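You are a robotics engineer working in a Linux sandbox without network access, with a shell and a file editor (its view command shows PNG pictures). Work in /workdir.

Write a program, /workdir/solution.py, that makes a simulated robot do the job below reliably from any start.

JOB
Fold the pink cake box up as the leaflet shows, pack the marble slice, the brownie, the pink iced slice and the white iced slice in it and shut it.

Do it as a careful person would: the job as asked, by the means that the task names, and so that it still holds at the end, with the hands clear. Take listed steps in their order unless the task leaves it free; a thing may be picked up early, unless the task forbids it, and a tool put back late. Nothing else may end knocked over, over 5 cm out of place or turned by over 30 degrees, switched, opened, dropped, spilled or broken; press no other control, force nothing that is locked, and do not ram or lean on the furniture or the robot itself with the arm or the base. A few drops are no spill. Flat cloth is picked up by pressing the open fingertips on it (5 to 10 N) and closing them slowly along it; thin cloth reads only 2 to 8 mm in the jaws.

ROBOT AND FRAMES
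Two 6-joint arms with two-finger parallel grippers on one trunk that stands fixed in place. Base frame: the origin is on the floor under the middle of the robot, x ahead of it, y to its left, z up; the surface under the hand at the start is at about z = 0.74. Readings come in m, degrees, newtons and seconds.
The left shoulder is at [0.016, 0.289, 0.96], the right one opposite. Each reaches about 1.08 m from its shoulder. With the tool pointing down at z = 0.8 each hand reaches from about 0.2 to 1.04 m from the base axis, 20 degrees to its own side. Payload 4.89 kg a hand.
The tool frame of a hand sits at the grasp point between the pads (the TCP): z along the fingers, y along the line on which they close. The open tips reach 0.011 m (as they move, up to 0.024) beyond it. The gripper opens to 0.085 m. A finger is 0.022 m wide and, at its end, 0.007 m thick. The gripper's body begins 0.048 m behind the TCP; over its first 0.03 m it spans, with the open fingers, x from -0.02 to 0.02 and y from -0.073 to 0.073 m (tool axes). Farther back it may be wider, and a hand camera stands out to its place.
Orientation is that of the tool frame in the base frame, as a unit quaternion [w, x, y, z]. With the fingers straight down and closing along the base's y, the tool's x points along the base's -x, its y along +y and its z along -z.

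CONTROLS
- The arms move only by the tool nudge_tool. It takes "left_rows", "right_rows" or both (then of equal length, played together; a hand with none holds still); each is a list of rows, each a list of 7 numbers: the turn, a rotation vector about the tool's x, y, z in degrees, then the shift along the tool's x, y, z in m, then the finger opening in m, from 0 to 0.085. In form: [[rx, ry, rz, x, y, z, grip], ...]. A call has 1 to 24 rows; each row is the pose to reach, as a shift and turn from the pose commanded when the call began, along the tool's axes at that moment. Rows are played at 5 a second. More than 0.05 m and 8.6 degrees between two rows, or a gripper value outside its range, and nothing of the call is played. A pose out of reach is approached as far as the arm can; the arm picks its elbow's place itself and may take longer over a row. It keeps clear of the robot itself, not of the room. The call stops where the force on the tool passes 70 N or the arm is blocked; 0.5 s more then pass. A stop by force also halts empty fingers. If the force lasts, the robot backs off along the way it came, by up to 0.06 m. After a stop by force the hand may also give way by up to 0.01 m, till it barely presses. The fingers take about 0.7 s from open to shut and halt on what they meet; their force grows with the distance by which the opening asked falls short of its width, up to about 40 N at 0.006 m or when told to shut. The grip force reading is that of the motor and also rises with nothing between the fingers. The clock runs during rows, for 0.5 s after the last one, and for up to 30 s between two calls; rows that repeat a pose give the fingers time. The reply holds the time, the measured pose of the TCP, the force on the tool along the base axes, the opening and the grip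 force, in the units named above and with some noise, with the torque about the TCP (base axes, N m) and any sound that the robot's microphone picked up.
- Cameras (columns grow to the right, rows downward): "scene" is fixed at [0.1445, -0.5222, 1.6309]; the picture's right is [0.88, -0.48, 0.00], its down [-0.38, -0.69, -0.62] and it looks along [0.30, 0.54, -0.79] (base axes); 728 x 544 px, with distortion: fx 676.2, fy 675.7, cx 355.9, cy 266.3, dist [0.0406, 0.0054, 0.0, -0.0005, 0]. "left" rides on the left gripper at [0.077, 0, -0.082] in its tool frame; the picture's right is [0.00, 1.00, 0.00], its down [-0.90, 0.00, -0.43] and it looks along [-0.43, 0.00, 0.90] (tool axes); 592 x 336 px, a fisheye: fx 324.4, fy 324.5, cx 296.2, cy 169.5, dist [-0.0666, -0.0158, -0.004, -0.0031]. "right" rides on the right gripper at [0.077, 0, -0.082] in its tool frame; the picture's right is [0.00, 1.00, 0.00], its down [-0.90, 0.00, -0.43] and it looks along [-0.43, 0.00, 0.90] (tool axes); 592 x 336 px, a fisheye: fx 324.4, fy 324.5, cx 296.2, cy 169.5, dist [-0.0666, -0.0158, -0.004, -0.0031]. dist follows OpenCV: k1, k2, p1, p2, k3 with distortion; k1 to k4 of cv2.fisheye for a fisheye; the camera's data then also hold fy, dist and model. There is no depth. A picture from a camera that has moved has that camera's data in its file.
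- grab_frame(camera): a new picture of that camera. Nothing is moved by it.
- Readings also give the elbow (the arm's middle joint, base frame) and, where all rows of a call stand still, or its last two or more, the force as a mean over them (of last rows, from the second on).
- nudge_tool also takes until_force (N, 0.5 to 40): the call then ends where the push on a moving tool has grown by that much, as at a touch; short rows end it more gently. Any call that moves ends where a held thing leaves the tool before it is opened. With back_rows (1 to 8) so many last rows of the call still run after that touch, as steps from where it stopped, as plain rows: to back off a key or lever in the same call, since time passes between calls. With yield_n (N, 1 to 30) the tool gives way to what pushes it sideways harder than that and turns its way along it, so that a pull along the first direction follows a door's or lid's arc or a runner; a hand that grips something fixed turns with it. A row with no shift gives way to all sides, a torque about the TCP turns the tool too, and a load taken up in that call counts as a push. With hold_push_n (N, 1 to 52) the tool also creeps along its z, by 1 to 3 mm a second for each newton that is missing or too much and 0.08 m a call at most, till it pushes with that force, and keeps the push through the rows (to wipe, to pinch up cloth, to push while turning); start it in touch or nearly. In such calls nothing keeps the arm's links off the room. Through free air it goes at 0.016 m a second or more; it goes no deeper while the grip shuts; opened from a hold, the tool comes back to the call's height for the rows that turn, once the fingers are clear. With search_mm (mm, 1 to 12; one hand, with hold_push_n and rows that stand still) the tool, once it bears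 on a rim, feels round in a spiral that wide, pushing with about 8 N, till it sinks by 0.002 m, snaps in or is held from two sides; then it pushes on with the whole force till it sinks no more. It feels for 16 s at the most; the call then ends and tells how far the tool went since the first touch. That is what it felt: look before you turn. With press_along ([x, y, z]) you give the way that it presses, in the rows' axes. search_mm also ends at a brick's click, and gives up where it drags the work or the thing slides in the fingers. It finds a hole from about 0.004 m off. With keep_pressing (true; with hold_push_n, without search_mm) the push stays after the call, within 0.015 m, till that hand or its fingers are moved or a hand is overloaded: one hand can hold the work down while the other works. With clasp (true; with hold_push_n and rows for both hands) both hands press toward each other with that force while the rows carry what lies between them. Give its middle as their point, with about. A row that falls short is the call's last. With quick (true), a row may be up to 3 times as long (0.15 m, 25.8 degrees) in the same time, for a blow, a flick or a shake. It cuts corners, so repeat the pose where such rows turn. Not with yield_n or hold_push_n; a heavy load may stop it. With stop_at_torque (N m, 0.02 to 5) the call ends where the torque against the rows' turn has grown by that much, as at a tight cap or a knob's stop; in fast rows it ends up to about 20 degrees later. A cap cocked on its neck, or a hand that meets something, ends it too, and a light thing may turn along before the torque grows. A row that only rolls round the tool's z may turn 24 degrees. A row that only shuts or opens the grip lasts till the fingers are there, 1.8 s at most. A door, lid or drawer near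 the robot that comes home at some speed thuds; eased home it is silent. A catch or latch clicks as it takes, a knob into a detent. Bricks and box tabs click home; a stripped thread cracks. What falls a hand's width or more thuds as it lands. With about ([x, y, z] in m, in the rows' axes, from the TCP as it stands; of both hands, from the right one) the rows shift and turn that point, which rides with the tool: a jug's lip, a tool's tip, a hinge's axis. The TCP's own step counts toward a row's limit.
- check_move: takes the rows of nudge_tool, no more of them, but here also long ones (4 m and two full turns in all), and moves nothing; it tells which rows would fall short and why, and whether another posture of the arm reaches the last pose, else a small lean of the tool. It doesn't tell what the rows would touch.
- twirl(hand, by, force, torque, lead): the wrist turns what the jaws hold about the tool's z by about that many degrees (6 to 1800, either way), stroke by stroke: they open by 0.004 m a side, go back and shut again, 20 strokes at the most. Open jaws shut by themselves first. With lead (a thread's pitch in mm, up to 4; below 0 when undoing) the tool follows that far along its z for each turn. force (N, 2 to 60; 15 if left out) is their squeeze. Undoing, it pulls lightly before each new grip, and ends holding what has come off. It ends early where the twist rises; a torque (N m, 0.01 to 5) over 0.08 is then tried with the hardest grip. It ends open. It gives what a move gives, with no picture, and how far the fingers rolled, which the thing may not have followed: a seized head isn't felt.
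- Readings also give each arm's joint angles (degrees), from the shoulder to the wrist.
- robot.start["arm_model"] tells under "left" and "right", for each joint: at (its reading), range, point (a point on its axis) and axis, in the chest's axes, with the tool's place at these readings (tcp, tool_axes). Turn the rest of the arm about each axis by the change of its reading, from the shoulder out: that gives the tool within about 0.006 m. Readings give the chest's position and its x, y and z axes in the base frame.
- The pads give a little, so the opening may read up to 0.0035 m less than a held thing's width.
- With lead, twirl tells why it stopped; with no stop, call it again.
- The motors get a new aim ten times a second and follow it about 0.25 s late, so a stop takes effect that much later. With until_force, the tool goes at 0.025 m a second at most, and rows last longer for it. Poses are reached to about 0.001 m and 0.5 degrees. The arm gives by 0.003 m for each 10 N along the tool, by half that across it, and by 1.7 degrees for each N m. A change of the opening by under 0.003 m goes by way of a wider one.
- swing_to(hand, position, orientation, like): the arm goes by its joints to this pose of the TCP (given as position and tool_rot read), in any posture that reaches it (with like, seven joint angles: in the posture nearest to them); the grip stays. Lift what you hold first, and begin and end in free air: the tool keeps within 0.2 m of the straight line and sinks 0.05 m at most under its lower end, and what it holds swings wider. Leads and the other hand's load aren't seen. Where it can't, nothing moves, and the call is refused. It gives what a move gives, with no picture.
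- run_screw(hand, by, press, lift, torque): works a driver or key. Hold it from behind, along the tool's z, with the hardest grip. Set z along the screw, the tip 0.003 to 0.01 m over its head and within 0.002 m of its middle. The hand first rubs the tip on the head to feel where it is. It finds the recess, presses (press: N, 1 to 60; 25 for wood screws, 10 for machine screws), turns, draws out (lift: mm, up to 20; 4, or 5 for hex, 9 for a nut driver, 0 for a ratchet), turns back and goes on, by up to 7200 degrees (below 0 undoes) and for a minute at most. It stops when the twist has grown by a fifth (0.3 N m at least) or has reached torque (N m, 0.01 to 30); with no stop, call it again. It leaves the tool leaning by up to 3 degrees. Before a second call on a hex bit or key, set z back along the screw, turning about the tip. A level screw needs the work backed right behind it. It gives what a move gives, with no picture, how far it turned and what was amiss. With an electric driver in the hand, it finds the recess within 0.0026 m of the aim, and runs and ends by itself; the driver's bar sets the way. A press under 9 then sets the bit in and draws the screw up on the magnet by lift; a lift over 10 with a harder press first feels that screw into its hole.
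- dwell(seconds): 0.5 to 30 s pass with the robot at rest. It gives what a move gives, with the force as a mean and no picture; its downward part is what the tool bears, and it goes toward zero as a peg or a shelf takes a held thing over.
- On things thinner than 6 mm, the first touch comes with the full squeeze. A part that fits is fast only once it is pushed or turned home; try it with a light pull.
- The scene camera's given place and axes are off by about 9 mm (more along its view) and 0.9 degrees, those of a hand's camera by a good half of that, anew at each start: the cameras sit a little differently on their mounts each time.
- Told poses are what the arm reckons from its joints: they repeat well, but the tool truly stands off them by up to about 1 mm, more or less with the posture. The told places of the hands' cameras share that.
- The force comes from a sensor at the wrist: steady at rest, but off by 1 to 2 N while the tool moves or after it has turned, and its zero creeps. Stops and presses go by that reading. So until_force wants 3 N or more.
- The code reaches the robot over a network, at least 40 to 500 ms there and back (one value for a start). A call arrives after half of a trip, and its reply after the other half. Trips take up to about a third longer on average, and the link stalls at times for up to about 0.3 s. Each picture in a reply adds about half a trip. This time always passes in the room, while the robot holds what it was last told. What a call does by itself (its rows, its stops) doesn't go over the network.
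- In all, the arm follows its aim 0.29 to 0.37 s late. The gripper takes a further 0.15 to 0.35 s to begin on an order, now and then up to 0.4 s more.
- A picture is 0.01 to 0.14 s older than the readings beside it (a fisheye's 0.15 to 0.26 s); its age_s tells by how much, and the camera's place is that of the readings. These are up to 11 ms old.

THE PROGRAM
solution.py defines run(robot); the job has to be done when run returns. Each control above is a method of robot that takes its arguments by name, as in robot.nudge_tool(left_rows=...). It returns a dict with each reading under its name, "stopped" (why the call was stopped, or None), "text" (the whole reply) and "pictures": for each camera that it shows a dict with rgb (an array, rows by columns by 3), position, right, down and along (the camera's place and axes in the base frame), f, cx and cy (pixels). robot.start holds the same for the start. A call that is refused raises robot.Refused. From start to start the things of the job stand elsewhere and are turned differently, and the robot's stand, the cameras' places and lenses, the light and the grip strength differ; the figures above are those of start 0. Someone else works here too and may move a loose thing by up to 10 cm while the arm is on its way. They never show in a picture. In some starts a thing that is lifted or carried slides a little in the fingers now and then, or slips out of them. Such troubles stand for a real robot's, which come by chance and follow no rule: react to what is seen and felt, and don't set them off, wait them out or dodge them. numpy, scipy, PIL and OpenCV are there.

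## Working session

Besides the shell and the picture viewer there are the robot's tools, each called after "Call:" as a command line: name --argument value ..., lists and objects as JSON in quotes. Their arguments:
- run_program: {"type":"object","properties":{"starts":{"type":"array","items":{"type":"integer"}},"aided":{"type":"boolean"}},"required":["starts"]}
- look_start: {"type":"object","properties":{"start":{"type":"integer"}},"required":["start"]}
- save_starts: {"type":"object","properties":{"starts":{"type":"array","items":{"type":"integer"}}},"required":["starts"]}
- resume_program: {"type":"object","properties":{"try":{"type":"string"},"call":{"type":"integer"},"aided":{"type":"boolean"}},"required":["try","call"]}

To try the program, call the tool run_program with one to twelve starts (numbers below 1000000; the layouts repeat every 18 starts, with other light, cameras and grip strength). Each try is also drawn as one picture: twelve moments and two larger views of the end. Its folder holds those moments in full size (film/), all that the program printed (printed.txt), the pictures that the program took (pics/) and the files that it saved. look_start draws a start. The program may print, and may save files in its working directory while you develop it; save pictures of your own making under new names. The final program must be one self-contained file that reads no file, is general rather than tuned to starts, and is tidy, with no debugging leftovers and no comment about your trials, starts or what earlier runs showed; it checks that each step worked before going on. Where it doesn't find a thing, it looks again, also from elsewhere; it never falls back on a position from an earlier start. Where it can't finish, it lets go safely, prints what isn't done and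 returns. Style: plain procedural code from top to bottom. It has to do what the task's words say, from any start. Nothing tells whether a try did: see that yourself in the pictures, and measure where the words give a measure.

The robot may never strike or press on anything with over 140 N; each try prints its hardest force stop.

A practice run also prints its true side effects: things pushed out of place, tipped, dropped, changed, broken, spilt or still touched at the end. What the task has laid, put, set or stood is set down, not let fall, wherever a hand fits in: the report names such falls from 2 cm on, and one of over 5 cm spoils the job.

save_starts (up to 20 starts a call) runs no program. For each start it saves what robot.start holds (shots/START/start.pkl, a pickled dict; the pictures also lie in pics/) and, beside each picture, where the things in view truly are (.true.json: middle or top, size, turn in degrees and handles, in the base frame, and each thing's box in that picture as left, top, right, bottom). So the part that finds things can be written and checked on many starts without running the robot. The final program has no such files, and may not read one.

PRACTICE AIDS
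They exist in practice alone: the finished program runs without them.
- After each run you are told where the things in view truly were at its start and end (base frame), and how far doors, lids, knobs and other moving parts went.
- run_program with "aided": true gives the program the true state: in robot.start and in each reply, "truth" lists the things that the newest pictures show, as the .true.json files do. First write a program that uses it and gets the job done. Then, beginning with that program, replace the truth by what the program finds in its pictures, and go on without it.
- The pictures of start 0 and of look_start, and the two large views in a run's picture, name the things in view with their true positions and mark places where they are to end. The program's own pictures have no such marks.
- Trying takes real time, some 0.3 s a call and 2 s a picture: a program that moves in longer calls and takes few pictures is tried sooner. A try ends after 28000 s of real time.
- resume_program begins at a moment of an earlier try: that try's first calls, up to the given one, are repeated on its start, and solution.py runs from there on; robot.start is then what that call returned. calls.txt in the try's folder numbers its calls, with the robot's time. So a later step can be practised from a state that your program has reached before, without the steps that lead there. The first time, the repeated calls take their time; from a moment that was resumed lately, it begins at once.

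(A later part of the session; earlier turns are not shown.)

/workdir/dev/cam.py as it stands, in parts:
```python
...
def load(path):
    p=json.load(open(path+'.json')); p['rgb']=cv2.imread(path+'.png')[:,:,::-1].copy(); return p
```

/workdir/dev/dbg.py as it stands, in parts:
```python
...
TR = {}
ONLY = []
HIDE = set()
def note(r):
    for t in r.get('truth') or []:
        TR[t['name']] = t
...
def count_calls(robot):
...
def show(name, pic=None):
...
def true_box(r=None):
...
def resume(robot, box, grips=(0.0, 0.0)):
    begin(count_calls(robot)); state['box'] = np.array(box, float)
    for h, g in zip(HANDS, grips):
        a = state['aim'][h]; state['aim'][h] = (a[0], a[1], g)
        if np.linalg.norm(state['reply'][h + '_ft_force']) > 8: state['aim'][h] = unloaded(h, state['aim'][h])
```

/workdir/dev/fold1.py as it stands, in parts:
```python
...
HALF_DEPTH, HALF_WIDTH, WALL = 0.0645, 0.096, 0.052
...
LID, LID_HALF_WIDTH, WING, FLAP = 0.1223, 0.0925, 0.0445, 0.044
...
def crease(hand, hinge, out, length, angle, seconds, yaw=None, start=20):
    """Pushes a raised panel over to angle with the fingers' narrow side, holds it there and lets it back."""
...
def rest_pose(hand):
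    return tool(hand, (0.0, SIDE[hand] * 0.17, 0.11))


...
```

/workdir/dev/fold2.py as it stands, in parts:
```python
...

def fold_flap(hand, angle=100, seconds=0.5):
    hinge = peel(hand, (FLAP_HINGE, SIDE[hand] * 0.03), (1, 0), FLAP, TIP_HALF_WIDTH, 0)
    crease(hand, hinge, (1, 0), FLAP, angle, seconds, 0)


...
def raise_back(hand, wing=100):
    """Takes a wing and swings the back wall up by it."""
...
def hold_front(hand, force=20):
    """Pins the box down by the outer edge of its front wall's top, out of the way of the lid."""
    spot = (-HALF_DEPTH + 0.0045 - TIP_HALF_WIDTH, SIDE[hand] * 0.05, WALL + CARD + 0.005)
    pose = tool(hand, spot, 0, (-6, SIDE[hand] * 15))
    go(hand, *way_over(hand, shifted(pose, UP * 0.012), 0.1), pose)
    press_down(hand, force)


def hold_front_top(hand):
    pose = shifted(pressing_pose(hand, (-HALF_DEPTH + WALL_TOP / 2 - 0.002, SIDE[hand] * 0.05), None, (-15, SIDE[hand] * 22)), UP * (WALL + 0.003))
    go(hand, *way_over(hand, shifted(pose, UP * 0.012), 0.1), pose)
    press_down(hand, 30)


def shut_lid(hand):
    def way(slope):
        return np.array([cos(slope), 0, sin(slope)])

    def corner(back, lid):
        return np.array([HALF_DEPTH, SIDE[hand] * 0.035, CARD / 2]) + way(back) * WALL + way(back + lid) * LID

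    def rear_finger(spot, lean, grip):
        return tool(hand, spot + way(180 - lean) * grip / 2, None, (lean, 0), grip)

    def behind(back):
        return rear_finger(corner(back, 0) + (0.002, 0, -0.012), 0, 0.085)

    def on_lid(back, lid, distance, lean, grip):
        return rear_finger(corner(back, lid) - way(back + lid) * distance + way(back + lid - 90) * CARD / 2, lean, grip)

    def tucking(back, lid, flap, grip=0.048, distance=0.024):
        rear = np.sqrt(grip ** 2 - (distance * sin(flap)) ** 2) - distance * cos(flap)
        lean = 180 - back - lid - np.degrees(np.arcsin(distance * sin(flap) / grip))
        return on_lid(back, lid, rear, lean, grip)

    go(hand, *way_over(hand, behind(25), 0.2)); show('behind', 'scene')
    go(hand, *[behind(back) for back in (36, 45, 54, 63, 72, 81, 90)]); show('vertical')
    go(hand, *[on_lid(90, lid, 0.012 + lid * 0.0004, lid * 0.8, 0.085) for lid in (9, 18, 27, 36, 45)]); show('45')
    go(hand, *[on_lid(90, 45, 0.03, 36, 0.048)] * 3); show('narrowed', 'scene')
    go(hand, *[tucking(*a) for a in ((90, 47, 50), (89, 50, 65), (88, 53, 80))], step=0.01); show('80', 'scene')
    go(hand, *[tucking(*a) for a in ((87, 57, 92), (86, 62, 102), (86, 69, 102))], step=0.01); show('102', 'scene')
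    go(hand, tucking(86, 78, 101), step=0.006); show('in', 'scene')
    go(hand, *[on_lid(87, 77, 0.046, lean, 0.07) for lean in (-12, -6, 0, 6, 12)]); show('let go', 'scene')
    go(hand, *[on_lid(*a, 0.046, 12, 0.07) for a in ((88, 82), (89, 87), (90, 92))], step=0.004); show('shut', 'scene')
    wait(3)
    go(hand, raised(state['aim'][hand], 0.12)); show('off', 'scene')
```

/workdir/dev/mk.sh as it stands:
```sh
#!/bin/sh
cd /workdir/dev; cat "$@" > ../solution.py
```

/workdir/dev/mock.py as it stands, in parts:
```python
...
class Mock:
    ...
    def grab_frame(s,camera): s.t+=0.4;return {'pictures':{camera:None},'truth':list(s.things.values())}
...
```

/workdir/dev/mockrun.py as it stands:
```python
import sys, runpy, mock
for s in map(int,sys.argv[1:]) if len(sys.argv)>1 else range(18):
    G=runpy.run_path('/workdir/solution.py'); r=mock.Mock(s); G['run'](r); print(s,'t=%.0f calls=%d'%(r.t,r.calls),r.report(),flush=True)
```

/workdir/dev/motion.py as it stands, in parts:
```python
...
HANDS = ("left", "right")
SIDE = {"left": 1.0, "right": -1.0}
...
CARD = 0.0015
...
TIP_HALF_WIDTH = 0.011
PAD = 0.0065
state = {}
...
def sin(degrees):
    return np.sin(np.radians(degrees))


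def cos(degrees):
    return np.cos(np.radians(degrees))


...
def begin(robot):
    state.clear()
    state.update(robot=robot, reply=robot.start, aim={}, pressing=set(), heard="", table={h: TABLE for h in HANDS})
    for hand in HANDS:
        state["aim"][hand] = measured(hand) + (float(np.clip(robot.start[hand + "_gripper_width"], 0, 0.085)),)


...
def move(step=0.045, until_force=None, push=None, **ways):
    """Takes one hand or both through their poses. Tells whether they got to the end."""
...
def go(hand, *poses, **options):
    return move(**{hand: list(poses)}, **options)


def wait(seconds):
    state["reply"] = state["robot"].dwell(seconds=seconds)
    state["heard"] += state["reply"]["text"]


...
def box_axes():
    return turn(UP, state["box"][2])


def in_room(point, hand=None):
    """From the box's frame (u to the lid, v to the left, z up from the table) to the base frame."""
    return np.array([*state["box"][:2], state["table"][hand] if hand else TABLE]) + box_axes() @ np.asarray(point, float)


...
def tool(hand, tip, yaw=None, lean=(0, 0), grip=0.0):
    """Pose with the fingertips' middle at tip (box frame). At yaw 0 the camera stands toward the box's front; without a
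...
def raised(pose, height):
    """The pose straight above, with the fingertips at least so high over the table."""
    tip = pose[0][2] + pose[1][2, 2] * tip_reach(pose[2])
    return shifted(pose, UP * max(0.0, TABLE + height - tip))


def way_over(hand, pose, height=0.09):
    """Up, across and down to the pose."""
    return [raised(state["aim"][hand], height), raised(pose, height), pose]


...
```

Call:
resume_program --try "029_start0" --call 110 --aided true

```text
start 0: the program ran to its end; ended at 282 s after 12 calls; force stops 0; side effects: slice box lid is still touched; picture: runs/035_start0/film.png
truly, at the start (base frame, m): pink cake box middle [0.409, 0.124, 0.741], turned -104.0 degrees; marble slice middle [0.393, -0.274, 0.755], turned -45.0 degrees; pink cake box inside top [0.41, 0.124, 0.742], turned -104.0 degrees; brownie middle [0.453, -0.333, 0.755], turned -45.0 degrees; pink iced slice middle [0.523, -0.262, 0.755], turned -45.0 degrees; white iced slice middle [0.463, -0.203, 0.755], turned -45.0 degrees; pink cake box lid middle [0.581, 0.08, 0.741], turned to -0.0 degrees (shut 90.0, open 0.0); cake finger tray middle [0.458, -0.268, 0.745], turned -45.0 degrees; pink cake box lid flap middle [0.662, 0.059, 0.741], turned to -0.0 degrees (shut 90.0, open 0.0); pink cake box left lid wing middle [0.612, 0.188, 0.741], turned to 0.0 degrees (shut 90.0, open 0.0); pink cake box back wall middle [0.497, 0.102, 0.741], turned to -0.0 degrees (shut 90.0, open 0.0); pink cake box right lid wing middle [0.556, -0.029, 0.741], turned to 0.0 degrees (shut 90.0, open 0.0); pink cake box left back ear middle [0.527, 0.22, 0.741], turned to 0.0 degrees (shut 90.0, open 0.0); pink cake box right back ear middle [0.466,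 -0.016, 0.741], turned to 0.0 degrees (shut 90.0, open 0.0); pink cake box left side middle [0.44, 0.243, 0.741], turned to -0.0 degrees (shut 90.0, open 0.0); box leaflet middle [0.9, 0.09, 0.873], turned -88.0 degrees
truly, at the end (base frame, m): pink cake box middle [0.453, 0.164, 0.741], turned -91.0 degrees; marble slice middle [0.393, -0.274, 0.755], turned -45.0 degrees; pink cake box inside top [0.454, 0.164, 0.742], turned -91.0 degrees; brownie middle [0.453, -0.333, 0.755], turned -45.0 degrees; pink iced slice middle [0.523, -0.262, 0.755], turned -45.0 degrees; white iced slice middle [0.463, -0.203, 0.755], turned -45.0 degrees; pink cake box left lid wing middle [0.636, 0.249, 0.76], turned to 98.9 degrees (shut 90.0, open 0.0); pink cake box lid middle [0.631, 0.159, 0.741], turned to 0.2 degrees (shut 90.0, open 0.0); pink cake box right lid wing middle [0.631, 0.054, 0.756], turned to 48.5 degrees (shut 90.0, open 0.0); pink cake box back wall middle [0.544, 0.162, 0.741], turned to -0.2 degrees (shut 90.0, open 0.0); pink cake box left back ear middle [0.521, 0.231, 0.767], turned to 81.1 degrees (shut 90.0, open 0.0); pink cake box lid flap middle [0.713, 0.157, 0.741], turned to 0.2 degrees (shut 90.0, open 0.0); pink cake box right back ear middle [0.517, 0.093, 0.767], turned to 82.4 degrees (shut 90.0, open 0.0); pink cake box left side middle [0.455, 0.26, 0.767], turned to 89.1 degrees (shut 90.0, open 0.0); pink cake box right side middle [0.451, 0.067, 0.767], turned to 89.1 degrees (shut 90.0, open 0.0); pink cake box inner wall middle [0.393, 0.165, 0.768], turned to 91.3 degrees (shut 90.0, open 0.0)
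truly, parts that move: pink cake box lid turns from 90 (shut) to 0 (open) degrees: -0 at the start, -0 to 0.2 on the way, 0.2 at the end; pink cake box lid flap turns from 90 (shut) to 0 (open) degrees: -0 at the start, -0 to 0.2 on the way, 0.2 at the end; pink cake box left lid wing turns from 90 (shut) to 0 (open) degrees: 0 at the start, 0 to 98.9 on the way, 98.9 at the end; pink cake box back wall turns from 90 (shut) to 0 (open) degrees: -0 at the start, -0.2 to -0 on the way, -0.2 at the end; pink cake box right lid wing turns from 90 (shut) to 0 (open) degrees: 0 at the start, 0 to 100.9 on the way, 48.5 at the end; pink cake box left back ear turns from 90 (shut) to 0 (open) degrees: 0 at the start, 0 to 81.1 on the way, 81.1 at the end; pink cake box right back ear turns from 90 (shut) to 0 (open) degrees: 0 at the start, 0 to 82.4 on the way, 82.4 at the end; pink cake box left side turns from 90 (shut) to 0 (open) degrees: -0 at the start, -0 to 89.1 on the way, 89.1 at the end
1 flat t=255 R[196.2,-116.6,3.4] F[-1,0,1] g0 | rlw=2 | box[0, 0, 1] 0 tilt0 
3 let go t=260 R[195.3,-116.8,70.1] F[0,0,-1] g0 | rlw=29 | box[0, 0, 1] 0 tilt0 
4 later t=264 R[195.4,-116.4,69.6] F[0,0,0] g0 | rlw=29 | box[0, 0, 1] 0 tilt0 
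6 creased t=268 R[195.6,-125.6,29.5] F[0,-1,0] g0 | rlw=61 | box[0, 0, 1] 0 tilt0 
8 after 60 t=272 R[196.0,-126.2,66.8] F[0,1,0] g0 | rlw=49 | box[0, 0, 1] 0 tilt0 
10 creased t=276 R[196.1,-99.2,37.4] F[0,-1,0] g0 | rlw=98 | box[0, 0, 1] 0 tilt0 
12 after 97 t=282 R[196.1,-126.1,67.5] F[0,0,0] g0 | rlw=49 | box[0, 0, 1] 0 tilt0
```

```bash
cd /workdir/dev; python3 - <<'EOF'
s=open('fold2.py').read()
s=s.replace("def fold_flap(hand, angle=100, seconds=0.5)","def fold_flap(hand, angle=124, seconds=2)")
s=s.replace('''    spot = (-HALF_DEPTH + 0.0045 - TIP_HALF_WIDTH, SIDE[hand] * 0.05, WALL + CARD + 0.005)
    pose = tool(hand, spot, 0, (-6, SIDE[hand] * 15))''','''    spot = (-HALF_DEPTH - 0.0055, SIDE[hand] * 0.045, WALL + CARD + 0.002)
    pose = tool(hand, spot, 0, (-22, SIDE[hand] * 12))''')
i=s.index('def shut_lid')
s=s[:i]+'''def shut_lid(hand):
    s = SIDE[hand]

    def way(slope):
        return np.array([cos(slope), 0, sin(slope)])

    def corner(back, lid):
        return np.array([HALF_DEPTH, s * 0.03, CARD / 2]) + way(back) * WALL + way(back + lid) * LID

    def behind(back):
        return tool(hand, corner(back, 0) + (TIP_HALF_WIDTH + 0.001, 0, -0.012), 0)

    def on_lid(back, lid, distance, lean, spin=90, grip=0.0):
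        """The rear fingertip's foremost edge touches the lid so far below the flap's crease."""
        normal = way(back + lid - 90)
        spot = corner(back, lid) - way(back + lid) * distance + normal * CARD / 2
        axes = box_axes().T @ tool(hand, spot, -s * spin, (lean, 0))[1]
        if grip:
            return tool(hand, spot + way(180 - lean) * grip / 2, None, (lean, 0), grip)
        edge = TIP_HALF_WIDTH * cos(spin) + PAD * sin(spin)
        return tool(hand, spot + normal * edge * abs(sin(180 - back - lid - lean)) - way(back + lid) * edge * cos(180 - back - lid - lean), -s * spin, (lean, 0))

    def tucking(back, lid, flap, grip=0.048, distance=0.024):
        rear = np.sqrt(grip ** 2 - (distance * sin(flap)) ** 2) - distance * cos(flap)
        lean = 180 - back - lid - np.degrees(np.arcsin(distance * sin(flap) / grip))
        return on_lid(back, lid, rear, lean, 90, grip)

    go(hand, *way_over(hand, behind(28), 0.2))
    go(hand, *[behind(back) for back in (36, 45, 54, 63, 72, 81, 90)]); show('vertical')
    go(hand, *[on_lid(90, lid, 0.012, lid * 0.8, 0) for lid in (9, 18, 27, 36, 43, 50)]); show('50', 'scene')
    go(hand, *[on_lid(90, 50, 0.012, 40, spin) for spin in (30, 60, 90)]); show('spun')
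    go(hand, *[on_lid(90, 50, 0.028, 38, 90, 0.048)] * 3); show('opened', 'scene')
    go(hand, *[tucking(*a) for a in ((89, 52, 55), (88, 54, 72), (87, 57, 85))], step=0.01); show('85', 'scene')
    go(hand, *[tucking(*a) for a in ((86, 61, 96), (86, 65, 102), (86, 70, 102))], step=0.01); show('102', 'scene')
    go(hand, tucking(86, 78, 101), step=0.006); show('in', 'scene')
    go(hand, *[on_lid(87, 77, 0.046, lean, 90, 0.06) for lean in (-12, -6, 0, 6, 12)]); show('let go', 'scene')
    go(hand, *[on_lid(*a, 0.046, 15, 90, 0.06) for a in ((88, 82), (89, 87), (90, 92))], step=0.004); show('shut', 'scene')
    wait(3)
    go(hand, raised(state['aim'][hand], 0.12)); show('off', 'scene')
'''
open('fold2.py','w').write(s)
EOF
cat > m3.py <<'EOF'
def run(robot):
    resume(robot,[0.453,0.164,-1.5]); HIDE.update(['lfe','rfe','ls','rs','fw','iw','rbe','llw','rlw']); ONLY[:]=['right']
    fold_flap('right'); hold_front_top('left'); raise_back('right')
    go('left',raised(state['aim']['left'],0.08),raised(rest_pose('left'),0.19))
    state['box']=np.array([0.4512,0.1645,-1.6])
    hold_front('right'); show('held','scene'); ONLY[:]=['left']
    shut_lid('left')
    go('right',raised(state['aim']['right'],0.1)); wait(10); show('end','scene')
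EOF
./mk.sh motion.py fold1.py fold2.py dbg.py m3.py
```

```text
(no output)
```

Call:
resume_program --try "029_start0" --call 110 --aided true

```text
start 0: the program ran to its end; ended at 363 s after 46 calls; force stops 0; side effects: none; picture: runs/036_start0/film.png
truly, at the start (base frame, m): pink cake box middle [0.409, 0.124, 0.741], turned -104.0 degrees; marble slice middle [0.393, -0.274, 0.755], turned -45.0 degrees; pink cake box inside top [0.41, 0.124, 0.742], turned -104.0 degrees; brownie middle [0.453, -0.333, 0.755], turned -45.0 degrees; pink iced slice middle [0.523, -0.262, 0.755], turned -45.0 degrees; white iced slice middle [0.463, -0.203, 0.755], turned -45.0 degrees; pink cake box lid middle [0.581, 0.08, 0.741], turned to -0.0 degrees (shut 90.0, open 0.0); cake finger tray middle [0.458, -0.268, 0.745], turned -45.0 degrees; pink cake box lid flap middle [0.662, 0.059, 0.741], turned to -0.0 degrees (shut 90.0, open 0.0); pink cake box left lid wing middle [0.612, 0.188, 0.741], turned to 0.0 degrees (shut 90.0, open 0.0); pink cake box back wall middle [0.497, 0.102, 0.741], turned to -0.0 degrees (shut 90.0, open 0.0); pink cake box right lid wing middle [0.556, -0.029, 0.741], turned to 0.0 degrees (shut 90.0, open 0.0); pink cake box left back ear middle [0.527, 0.22, 0.741], turned to 0.0 degrees (shut 90.0, open 0.0); pink cake box right back ear middle [0.466, -0.016, 0.741], turned to 0.0 degrees (shut 90.0, open 0.0); pink cake box left side middle [0.44, 0.243, 0.741], turned to -0.0 degrees (shut 90.0, open 0.0); box leaflet middle [0.9, 0.09, 0.873], turned -88.0 degrees
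truly, at the end (base frame, m): pink cake box middle [0.452, 0.165, 0.741], turned -92.0 degrees; marble slice middle [0.393, -0.274, 0.755], turned -45.0 degrees; brownie middle [0.453, -0.333, 0.755], turned -45.0 degrees; pink iced slice middle [0.523, -0.262, 0.755], turned -45.0 degrees; white iced slice middle [0.463, -0.203, 0.755], turned -45.0 degrees; pink cake box wall top middle [0.389, 0.167, 0.793], turned to 85.8 degrees (shut 90.0, open 0.0); pink cake box lid middle [0.457, 0.165, 0.792], turned to 93.6 degrees (shut 90.0, open 0.0); pink cake box front wall middle [0.387, 0.167, 0.767], turned to 89.5 degrees (shut 90.0, open 0.0); pink cake box inner wall middle [0.392, 0.167, 0.768], turned to 93.4 degrees (shut 90.0, open 0.0); pink cake box lid flap middle [0.396, 0.167, 0.768], turned to 86.3 degrees (shut 90.0, open 0.0); pink cake box right lid wing middle [0.452, 0.076, 0.772], turned to 99.7 degrees (shut 90.0, open 0.0); pink cake box right side middle [0.449, 0.069, 0.767], turned to 89.6 degrees (shut 90.0, open 0.0); pink cake box left lid wing middle [0.457, 0.255, 0.772], turned to 98.4 degrees (shut 90.0, open 0.0); pink cake box left side middle [0.455, 0.261, 0.767], turned to 89.6 degrees (shut 90.0, open 0.0); pink cake box back wall middle [0.518, 0.163, 0.767], turned to 87.8 degrees (shut 90.0, open 0.0); pink cake box left back ear middle [0.517, 0.232, 0.767], turned to 89.5 degrees (shut 90.0, open 0.0)
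truly, parts that move: pink cake box lid turns from 90 (shut) to 0 (open) degrees: -0 at the start, -0 to 93.7 on the way, 93.6 at the end; pink cake box lid flap turns from 90 (shut) to 0 (open) degrees: -0 at the start, -0 to 120.5 on the way, 86.3 at the end; pink cake box left lid wing turns from 90 (shut) to 0 (open) degrees: 0 at the start, 0 to 98.9 on the way, 98.4 at the end; pink cake box back wall turns from 90 (shut) to 0 (open) degrees: -0 at the start, -0.2 to 90.5 on the way, 87.8 at the end; pink cake box right lid wing turns from 90 (shut) to 0 (open) degrees: 0 at the start, 0 to 100.9 on the way, 99.7 at the end; pink cake box left back ear turns from 90 (shut) to 0 (open) degrees: 0 at the start, 0 to 89.5 on the way, 89.5 at the end; pink cake box right back ear turns from 90 (shut) to 0 (open) degrees: 0 at the start, 0 to 89.5 on the way, 89.5 at the end; pink cake box left side turns from 90 (shut) to 0 (open) degrees: -0 at the start, -0 to 89.6 on the way, 89.6 at the end
2 table t=258 STOP R[298.5,-30.0,0.3] F[0,0,1] g0 | lbe=81 | box[0, 0, 1] 0 tilt0 
4 edge t=261 R[293.5,-30.2,0.4] F[10,0,0] g0 | lbe=81 | box[0, 0, 1] 0 tilt0 
5 peeled t=264 R[281.5,-30.6,31.2] F[7,0,3] g0 | lbe=81 lf=43 | box[-1, 0, 1] -0 tilt0 
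6 left at t=265 R[305.2,-29.9,3.8] F[0,0,-1] g0 | lbe=81 lf=17 | box[-1, 0, 1] -0 tilt0 
7 creased t=268 R[232.0,-30.0,32.1] F[1,1,1] g0 | lbe=81 lf=120 | box[-1, 0, 1] -0 tilt0 
13 pinched t=288 R[183.6,-88.7,20.4] F[1,-2,1] g2 | lbe=81 lf=67 wt=88 | box[-1, 0, 1] -0 tilt0 
14 half t=290 R[138.9,-91.7,98.1] F[10,-5,-1] g2 | bw=24 lbe=82 lid=20 lf=67 wt=87 | box[-2, 0, 6] -0 tilt4 
15 up t=292 R[46.0,-89.5,121.0] F[2,0,5] g2 | lid=7 lf=67 wt=86 | box[-1, 0, 1] -0 tilt0 
17 open t=301 R[121.6,-89.2,106.9] F[1,-1,1] g26 | bw=36 lbe=86 lid=5 lf=67 wt=86 | box[-1, 0, 1] -0 tilt0 
23 held t=315 R[-68.4,-44.5,52.1] F[0,-5,19] g0 | bw=34 lbe=85 wt=86 | box[0, -1, 1] -0 tilt0 
25 vertical t=323 L[77.2,28.6,163.9] F[3,1,-2] g0 | bw=83 lid=11 lf=67 wt=86 | box[0, 0, 1] -0 tilt0 
27 50 t=325 L[-9.7,27.9,118.4] F[0,2,1] g0 | bw=90 lid=49 lf=67 wt=86 | box[1, 1, 1] -0 tilt0 
28 spun t=329 L[-14.9,29.7,120.0] F[-1,0,3] g0 | bw=90 lid=50 lf=67 wt=86 | box[1, 1, 1] -0 tilt0 
30 opened t=331 L[-26.4,30.3,128.6] F[-2,0,3] g48 | bw=90 lid=50 lf=67 wt=86 | box[1, 1, 1] -0 tilt0 
32 85 t=333 L[-24.4,30.4,104.8] F[-1,-1,1] g48 | bw=88 lid=56 lf=81 wt=86 | box[1, 1, 1] -0 tilt0 
34 102 t=335 L[-25.7,30.3,82.4] F[-1,0,0] g48 | lbe=89 lid=70 lf=95 wt=86 | box[1, 1, 1] -0 tilt0 
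36 in t=337 L[-29.2,30.3,69.1] F[0,-1,-1] g48 | lbe=89 lid=77 lf=96 wt=86 | box[1, 1, 1] -0 tilt0 
38 let go t=340 L[-36.6,30.2,81.2] F[-1,0,1] g60 | bw=87 lid=78 lf=96 wt=86 | box[1, 1, 1] -0 tilt0 
40 shut t=343 L[-41.8,30.7,59.2] F[-1,-2,3] g60 | bw=89 lid=94 lf=86 wt=86 | box[1, 1, 1] -0 tilt0 
43 off t=349 L[-41.6,30.2,119.8] F[-1,0,0] g60 | lid=94 lf=86 wt=86 | box[1, 2, 1] -0 tilt0 
46 end t=362 L[-41.3,30.3,119.5] F[-1,0,1] g60 | bw=88 lid=94 lf=86 wt=86 | box[1, 1, 1] -0 tilt0
```

```bash
cd /workdir; python3 - <<'EOF'
import cv2,numpy as np
rows=[]
for r in range(5):
    row=[]
    for c in range(3):
        s=[0,1,2,3,4,5,6,7,8,9,10,12,14,16,17][r*3+c]
        im=cv2.imread(f'shots/{s}/pics/000_left.png'); im=cv2.resize(im,(474,269),interpolation=cv2.INTER_AREA)
        cv2.putText(im,str(s),(5,20),0,0.7,(0,255,255),2); row.append(im)
    rows.append(np.hstack(row))
cv2.imwrite('w/mont_left.png',np.vstack(rows))
EOF
```

```text
(no output)
```

View /workdir/w/mont_left.png

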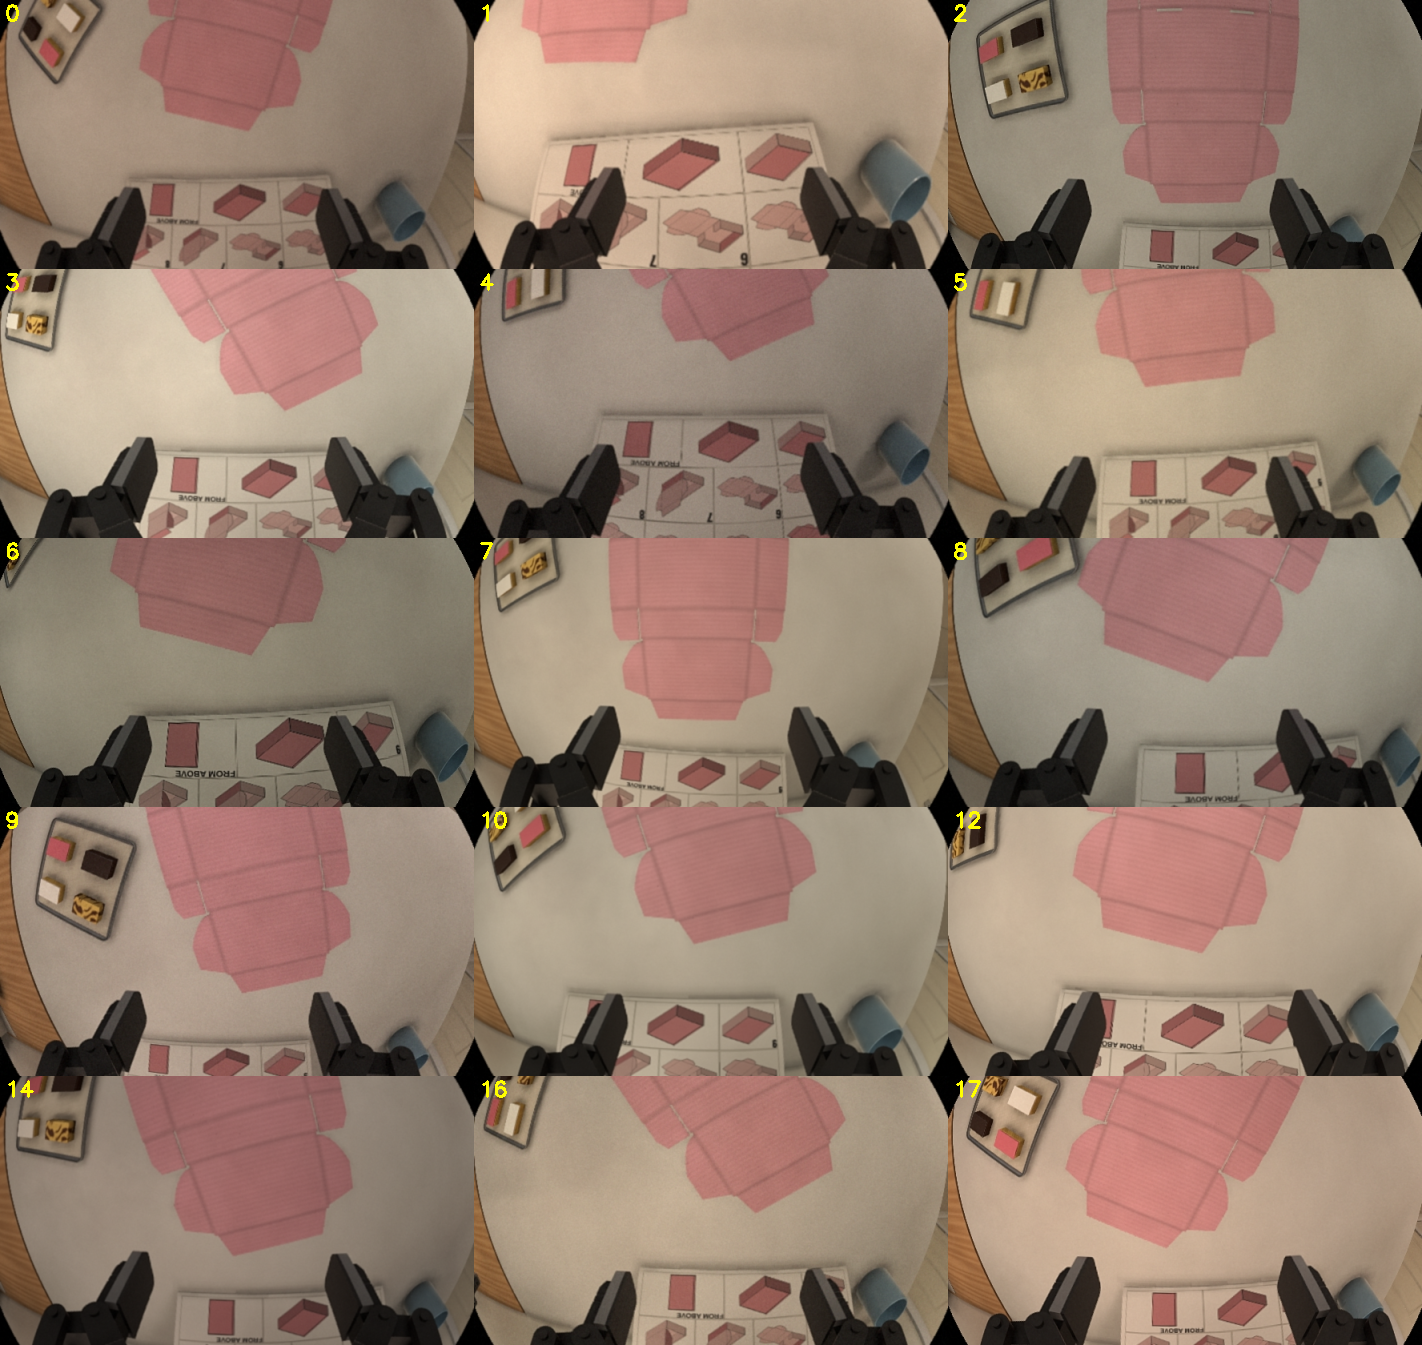

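```bash
cd /workdir/dev; cat > m4.py <<'EOF'
def run(robot):
    begin(count_calls(robot)); out=[]
    def snap(name,cam):
        r=state['robot'].grab_frame(camera=cam); note(r)
        if type(robot).__name__!='Mock': out.append((name,cam,r['pictures'][cam]))
    note(robot.start); state['box']=np.zeros(3)
    park={'left':tool('left',(0.5,0.36,0.28),grip=0.085),'right':tool('right',(0.45,-0.245,0.28),grip=0.085)}
    move(left=[tool('left',(0.5,0.24,0.3),grip=0.085)],right=[park['right']])
    snap('first','left'); snap('tray','right')
    true_box({'truth':list(TR.values())}); box=state['box'].copy(); mid=in_room((0.055,0,0)); state['box']=np.array([*mid[:2],0])
    for h in HANDS:
        s=SIDE[h]
        for k,(spot,yaw) in enumerate((((0,s*0.04,0.28),-90*s),((0.07,0,0.2),0),((0,-s*0.02,0.17),70*s))):
            go(h,tool(h,spot,yaw,grip=0.085)); snap('cal%d'%k,h)
        go(h,tool(h,(0,s*0.1,0.25),0,grip=0.085),park[h])
    if type(robot).__name__!='Mock': pickle.dump((out,box,TR),open('survey.pkl','wb'))
EOF
./mk.sh motion.py fold1.py fold2.py dbg.py m4.py; python3 mockrun.py 2>&1 | tail -20; python3 - <<'EOF'
import pickle
d=pickle.load(open('/workdir/shots/3/start.pkl','rb'))
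print({k:(v if k!='rgb' else v.shape) for k,v in d['pictures']['left'].items()})
for s in range(18):
    d=pickle.load(open(f'/workdir/shots/{s}/start.pkl','rb')); print(s,d['left_position'],d['right_position'],d['left_tool_rot'])
EOF
```

```text
0 t=32 calls=9 
1 t=32 calls=9 
2 t=32 calls=9 
3 t=33 calls=9 [: arms -32 (knob/body)]
4 t=32 calls=9 
5 t=32 calls=9 
6 t=32 calls=9 [: arms 16 (knob/body)]
7 t=32 calls=9 
8 t=32 calls=9 
9 t=32 calls=9 [: arms 13 (finger-1-0.005/cam)]
10 t=32 calls=9 [: arms 9 (knob/w2)]
11 t=32 calls=9 
12 t=32 calls=9 [: arms 21 (finger-1-0.005/cam)]
13 t=32 calls=9 
14 t=32 calls=9 
15 t=32 calls=9 
16 t=32 calls=9 
17 t=32 calls=9 
{'position': array([0.5623, 0.2558, 1.12  ]), 'right': array([-1.5e-03,  1.0e+00, -3.0e-04]), 'down': array([0.9032, 0.0014, 0.4293]), 'along': array([ 4.293e-01,  3.000e-04, -9.032e-01]), 'f': 324.4, 'cx': 296.2, 'cy': 169.5, 'fy': 324.5, 'dist': array([-0.0666, -0.0158, -0.004 , -0.0031]), 'model': 'fisheye', 'age_s': 0.168, 'rgb': (336, 592, 3)}
0 [0.5897, 0.1012, 1.0792] [0.4777, -0.4476, 1.0302] [0.0, 0.0, 1.0, 0.001]
1 [0.6888, 0.289, 0.9802] [0.6622, -0.361, 1.076] [0.0, 0.0, 1.0, 0.0]
2 [0.5447, 0.1312, 1.0455] [0.5524, -0.2946, 1.0737] [0.0, 0.0, 1.0, 0.0]
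3 [0.6379, 0.2565, 1.0388] [0.6537, -0.3216, 1.0112] [0.0, -0.001, 1.0, 0.0]
4 [0.6175, 0.2215, 1.0579] [0.5398, -0.1505, 1.0674] [0.0, 0.0, 1.0, 0.0]
5 [0.5669, 0.1901, 1.0425] [0.6535, -0.2824, 0.9647] [-0.001, 0.0, 1.0, 0.0]
6 [0.6235, 0.2321, 0.9737] [0.6769, -0.257, 0.9828] [0.001, 0.0, 1.0, 0.0]
7 [0.5622, 0.2007, 1.0685] [0.6525, -0.3201, 1.0067] [0.0, -0.001, 1.0, 0.0]
8 [0.5602, -0.0148, 0.9744] [0.5969, -0.521, 1.0687] [0.0, 0.0, 1.0, 0.0]
9 [0.5298, 0.1835, 1.0448] [0.5846, -0.2211, 1.057] [0.0, 0.0, 1.0, 0.0]
10 [0.6589, 0.2446, 1.0266] [0.6674, -0.2788, 0.9934] [0.001, -0.001, 1.0, 0.0]
11 [0.6039, 0.1523, 0.9876] [0.6314, -0.2798, 1.0577] [0.001, 0.0, 1.0, 0.0]
12 [0.6159, 0.1964, 1.0087] [0.5616, -0.3569, 1.0117] [0.0, 0.0, 1.0, 0.0]
13 [0.6239, 0.2154, 1.0044] [0.6284, -0.3314, 1.0075] [0.0, -0.003, 1.0, -0.001]
14 [0.5536, 0.0862, 1.0109] [0.5845, -0.4321, 1.0248] [0.0, 0.0, 1.0, 0.0]
15 [0.6569, 0.2674, 1.0792] [0.6164, -0.2993, 1.0779] [0.001, 0.0, 1.0, 0.0]
16 [0.5388, 0.1534, 1.0414] [0.6525, -0.2814, 0.9641] [0.001, 0.0, 1.0, 0.0]
17 [0.5352, 0.1664, 1.0439] [0.591, -0.2464, 1.0639] [0.001, 0.0, 1.0, 0.0]
```

```bash
cd /workdir; ls; ls dev; cat dev/mk.sh; cat dev/motion.py
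```

```text
dev
pics
runs
shots
solution.py
start0
w
cam.py
dbg.py
e1.py
e2.py
e3.py
e4.py
fold1.py
fold2.py
grip_view.py
lay.py
lib0.py
m1.py
m2.py
m2k.py
m3.py
m4.py
mk.sh
mock.py
mockrun.py
motion.py
#!/bin/sh
cd /workdir/dev; cat "$@" > ../solution.py
import numpy as np
import cv2
from scipy.spatial.transform import Rotation

HANDS = ("left", "right")
SIDE = {"left": 1.0, "right": -1.0}
OTHER = {"left": "right", "right": "left"}
UP = np.array([0.0, 0.0, 1.0])
TABLE = 0.74
CARD = 0.0015
HOLD_FORCE = 30.0
GIVE = np.array([0.00015, 0.00015, 0.0003])
TIP_HALF_WIDTH = 0.011
PAD = 0.0065

state = {}


class Trouble(Exception):
    """A step did not work."""


def sin(degrees):
    return np.sin(np.radians(degrees))


def cos(degrees):
    return np.cos(np.radians(degrees))


def turn(axis, degrees):
    axis = np.asarray(axis, float)
    return Rotation.from_rotvec(axis / np.linalg.norm(axis) * np.radians(degrees)).as_matrix()


def measured(hand):
    reply = state["reply"]
    w, x, y, z = reply[hand + "_tool_rot"]
    return np.array(reply[hand + "_position"], float), Rotation.from_quat([x, y, z, w]).as_matrix()


def begin(robot):
    state.clear()
    state.update(robot=robot, reply=robot.start, aim={}, pressing=set(), heard="", table={h: TABLE for h in HANDS})
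    for hand in HANDS:
        state["aim"][hand] = measured(hand) + (float(np.clip(robot.start[hand + "_gripper_width"], 0, 0.085)),)


def between(a, b, step=0.045, angle=8.4):
    """Poses from a to b, each at most one row apart."""
    spin = Rotation.from_matrix(a[1].T @ b[1]).as_rotvec()
    count = max(1, int(np.ceil(max(np.linalg.norm(b[0] - a[0]) / step, np.degrees(np.linalg.norm(spin)) / angle) - 1e-6)))
    return [(a[0] + (b[0] - a[0]) * k / count, a[1] @ Rotation.from_rotvec(spin * k / count).as_matrix(), b[2])
            for k in range(1, count + 1)]


def rows_from(start, poses):
    return [[float(x) for x in (*np.degrees(Rotation.from_matrix(start[1].T @ rot).as_rotvec()),
                                *(start[1].T @ (place - start[0])), grip)] for place, rot, grip in poses]


def unloaded(hand, pose):
    """The pose asked of a hand that has crept on until it pushes."""
    _, rot, grip = pose
    return measured(hand)[0] - rot @ (GIVE * (rot.T @ np.array(state["reply"][hand + "_ft_force"]))), rot, grip


def move(step=0.045, until_force=None, push=None, **ways):
    """Takes one hand or both through their poses. Tells whether they got to the end."""
    paths = {}
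    for hand, poses in ways.items():
        paths[hand] = []
        for a, b in zip([state["aim"][hand]] + poses, poses):
            paths[hand] += between(a, b, step)
        state["pressing"].discard(hand)
    count = max(len(path) for path in paths.values())
    options = {name: value for name, value in (("until_force", until_force), ("hold_push_n", push)) if value}
    for first in range(0, count, 24):
        parts = {hand: (path + [path[-1]] * (count - len(path)))[first:first + 24] for hand, path in paths.items()}
        reply = state["robot"].nudge_tool(**{hand + "_rows": rows_from(state["aim"][hand], part)
                                             for hand, part in parts.items()}, **options)
        state["reply"] = reply
        state["heard"] += reply["text"]
        for hand, part in parts.items():
            state["aim"][hand] = part[-1]
            free = np.linalg.norm(reply[hand + "_ft_force"]) < 4.5
            if push:
                state["aim"][hand] = unloaded(hand, part[-1])
            elif free and np.linalg.norm(measured(hand)[0] - part[-1][0]) > 0.002:
                state["aim"][hand] = (measured(hand)[0], *part[-1][1:])
            if reply["stopped"]:
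                start, last = measured(hand), part[-1]
                state["aim"][hand] = (start[0], last[1] if until_force else start[1], last[2])
        if reply["stopped"]:
            return False
    return True


def go(hand, *poses, **options):
    return move(**{hand: list(poses)}, **options)


def wait(seconds):
    state["reply"] = state["robot"].dwell(seconds=seconds)
    state["heard"] += state["reply"]["text"]


def shifted(pose, shift):
    return pose[0] + shift, pose[1], pose[2]


def tip_reach(grip):
    """How far the fingertips stand beyond the TCP at this opening."""
    return np.sqrt(0.05715 ** 2 - (grip / 2 - 0.0055) ** 2) - 0.0329


def box_axes():
    return turn(UP, state["box"][2])


def in_room(point, hand=None):
    """From the box's frame (u to the lid, v to the left, z up from the table) to the base frame."""
    return np.array([*state["box"][:2], state["table"][hand] if hand else TABLE]) + box_axes() @ np.asarray(point, float)


def in_box(point, hand=None):
    return box_axes().T @ (point - in_room((0, 0, 0), hand))


def tool(hand, tip, yaw=None, lean=(0, 0), grip=0.0):
    """Pose with the fingertips' middle at tip (box frame). At yaw 0 the camera stands toward the box's front; without a
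    yaw, toward the hand's own side. lean: degrees by which the wrist is off the vertical toward u and v."""
    rot = turn(UP, -90 * SIDE[hand] if yaw is None else yaw) @ np.diag([-1.0, 1.0, -1.0])
    if np.hypot(*lean) > 0:
        rot = turn((-lean[1], lean[0], 0), np.hypot(*lean)) @ rot
    rot = box_axes() @ rot
    return in_room(tip, hand) - rot[:, 2] * tip_reach(grip), rot, grip


def tip_of(hand):
    place, rot, grip = state["aim"][hand]
    return in_box(place + rot[:, 2] * tip_reach(grip), hand)


def raised(pose, height):
    """The pose straight above, with the fingertips at least so high over the table."""
    tip = pose[0][2] + pose[1][2, 2] * tip_reach(pose[2])
    return shifted(pose, UP * max(0.0, TABLE + height - tip))


def way_over(hand, pose, height=0.09):
    """Up, across and down to the pose."""
    return [raised(state["aim"][hand], height), raised(pose, height), pose]


def pressing_pose(hand, spot, yaw=None, lean=(0, 0), gap=0.0):
    """Pose in which the lowest corner of the shut fingertips is gap above the flat card."""
    rot = tool(hand, (0, 0, 0), yaw, lean)[1]
    corner = TIP_HALF_WIDTH * abs(rot[2, 0]) + PAD * abs(rot[2, 1])
    return tool(hand, (*spot, CARD + corner + gap), yaw, lean)


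def press(hand, way, force, keep=False):
    """Pushes along way (box frame) until the force is there. Tells whether it came."""
    way, options = box_axes() @ way, {"keep_pressing": True} if keep else {}
    for _ in range(3):
        _, rot, grip = state["aim"][hand]
        reply = state["robot"].nudge_tool(**{hand + "_rows": [[0.0] * 6 + [grip]] * 7}, hold_push_n=force,
                                          press_along=[float(x) for x in rot.T @ way], **options)
        state["reply"] = reply
        state["heard"] += reply["text"]
        state["aim"][hand] = unloaded(hand, state["aim"][hand])
        if -way @ reply[hand + "_ft_force"] > 0.72 * force:
            return True
    return False


def press_down(hand, force=HOLD_FORCE):
    """Pins the card to the table with a hand that is just above it, and keeps it so."""
    press(hand, -UP, force, keep=True)
    state["pressing"].add(hand)
```

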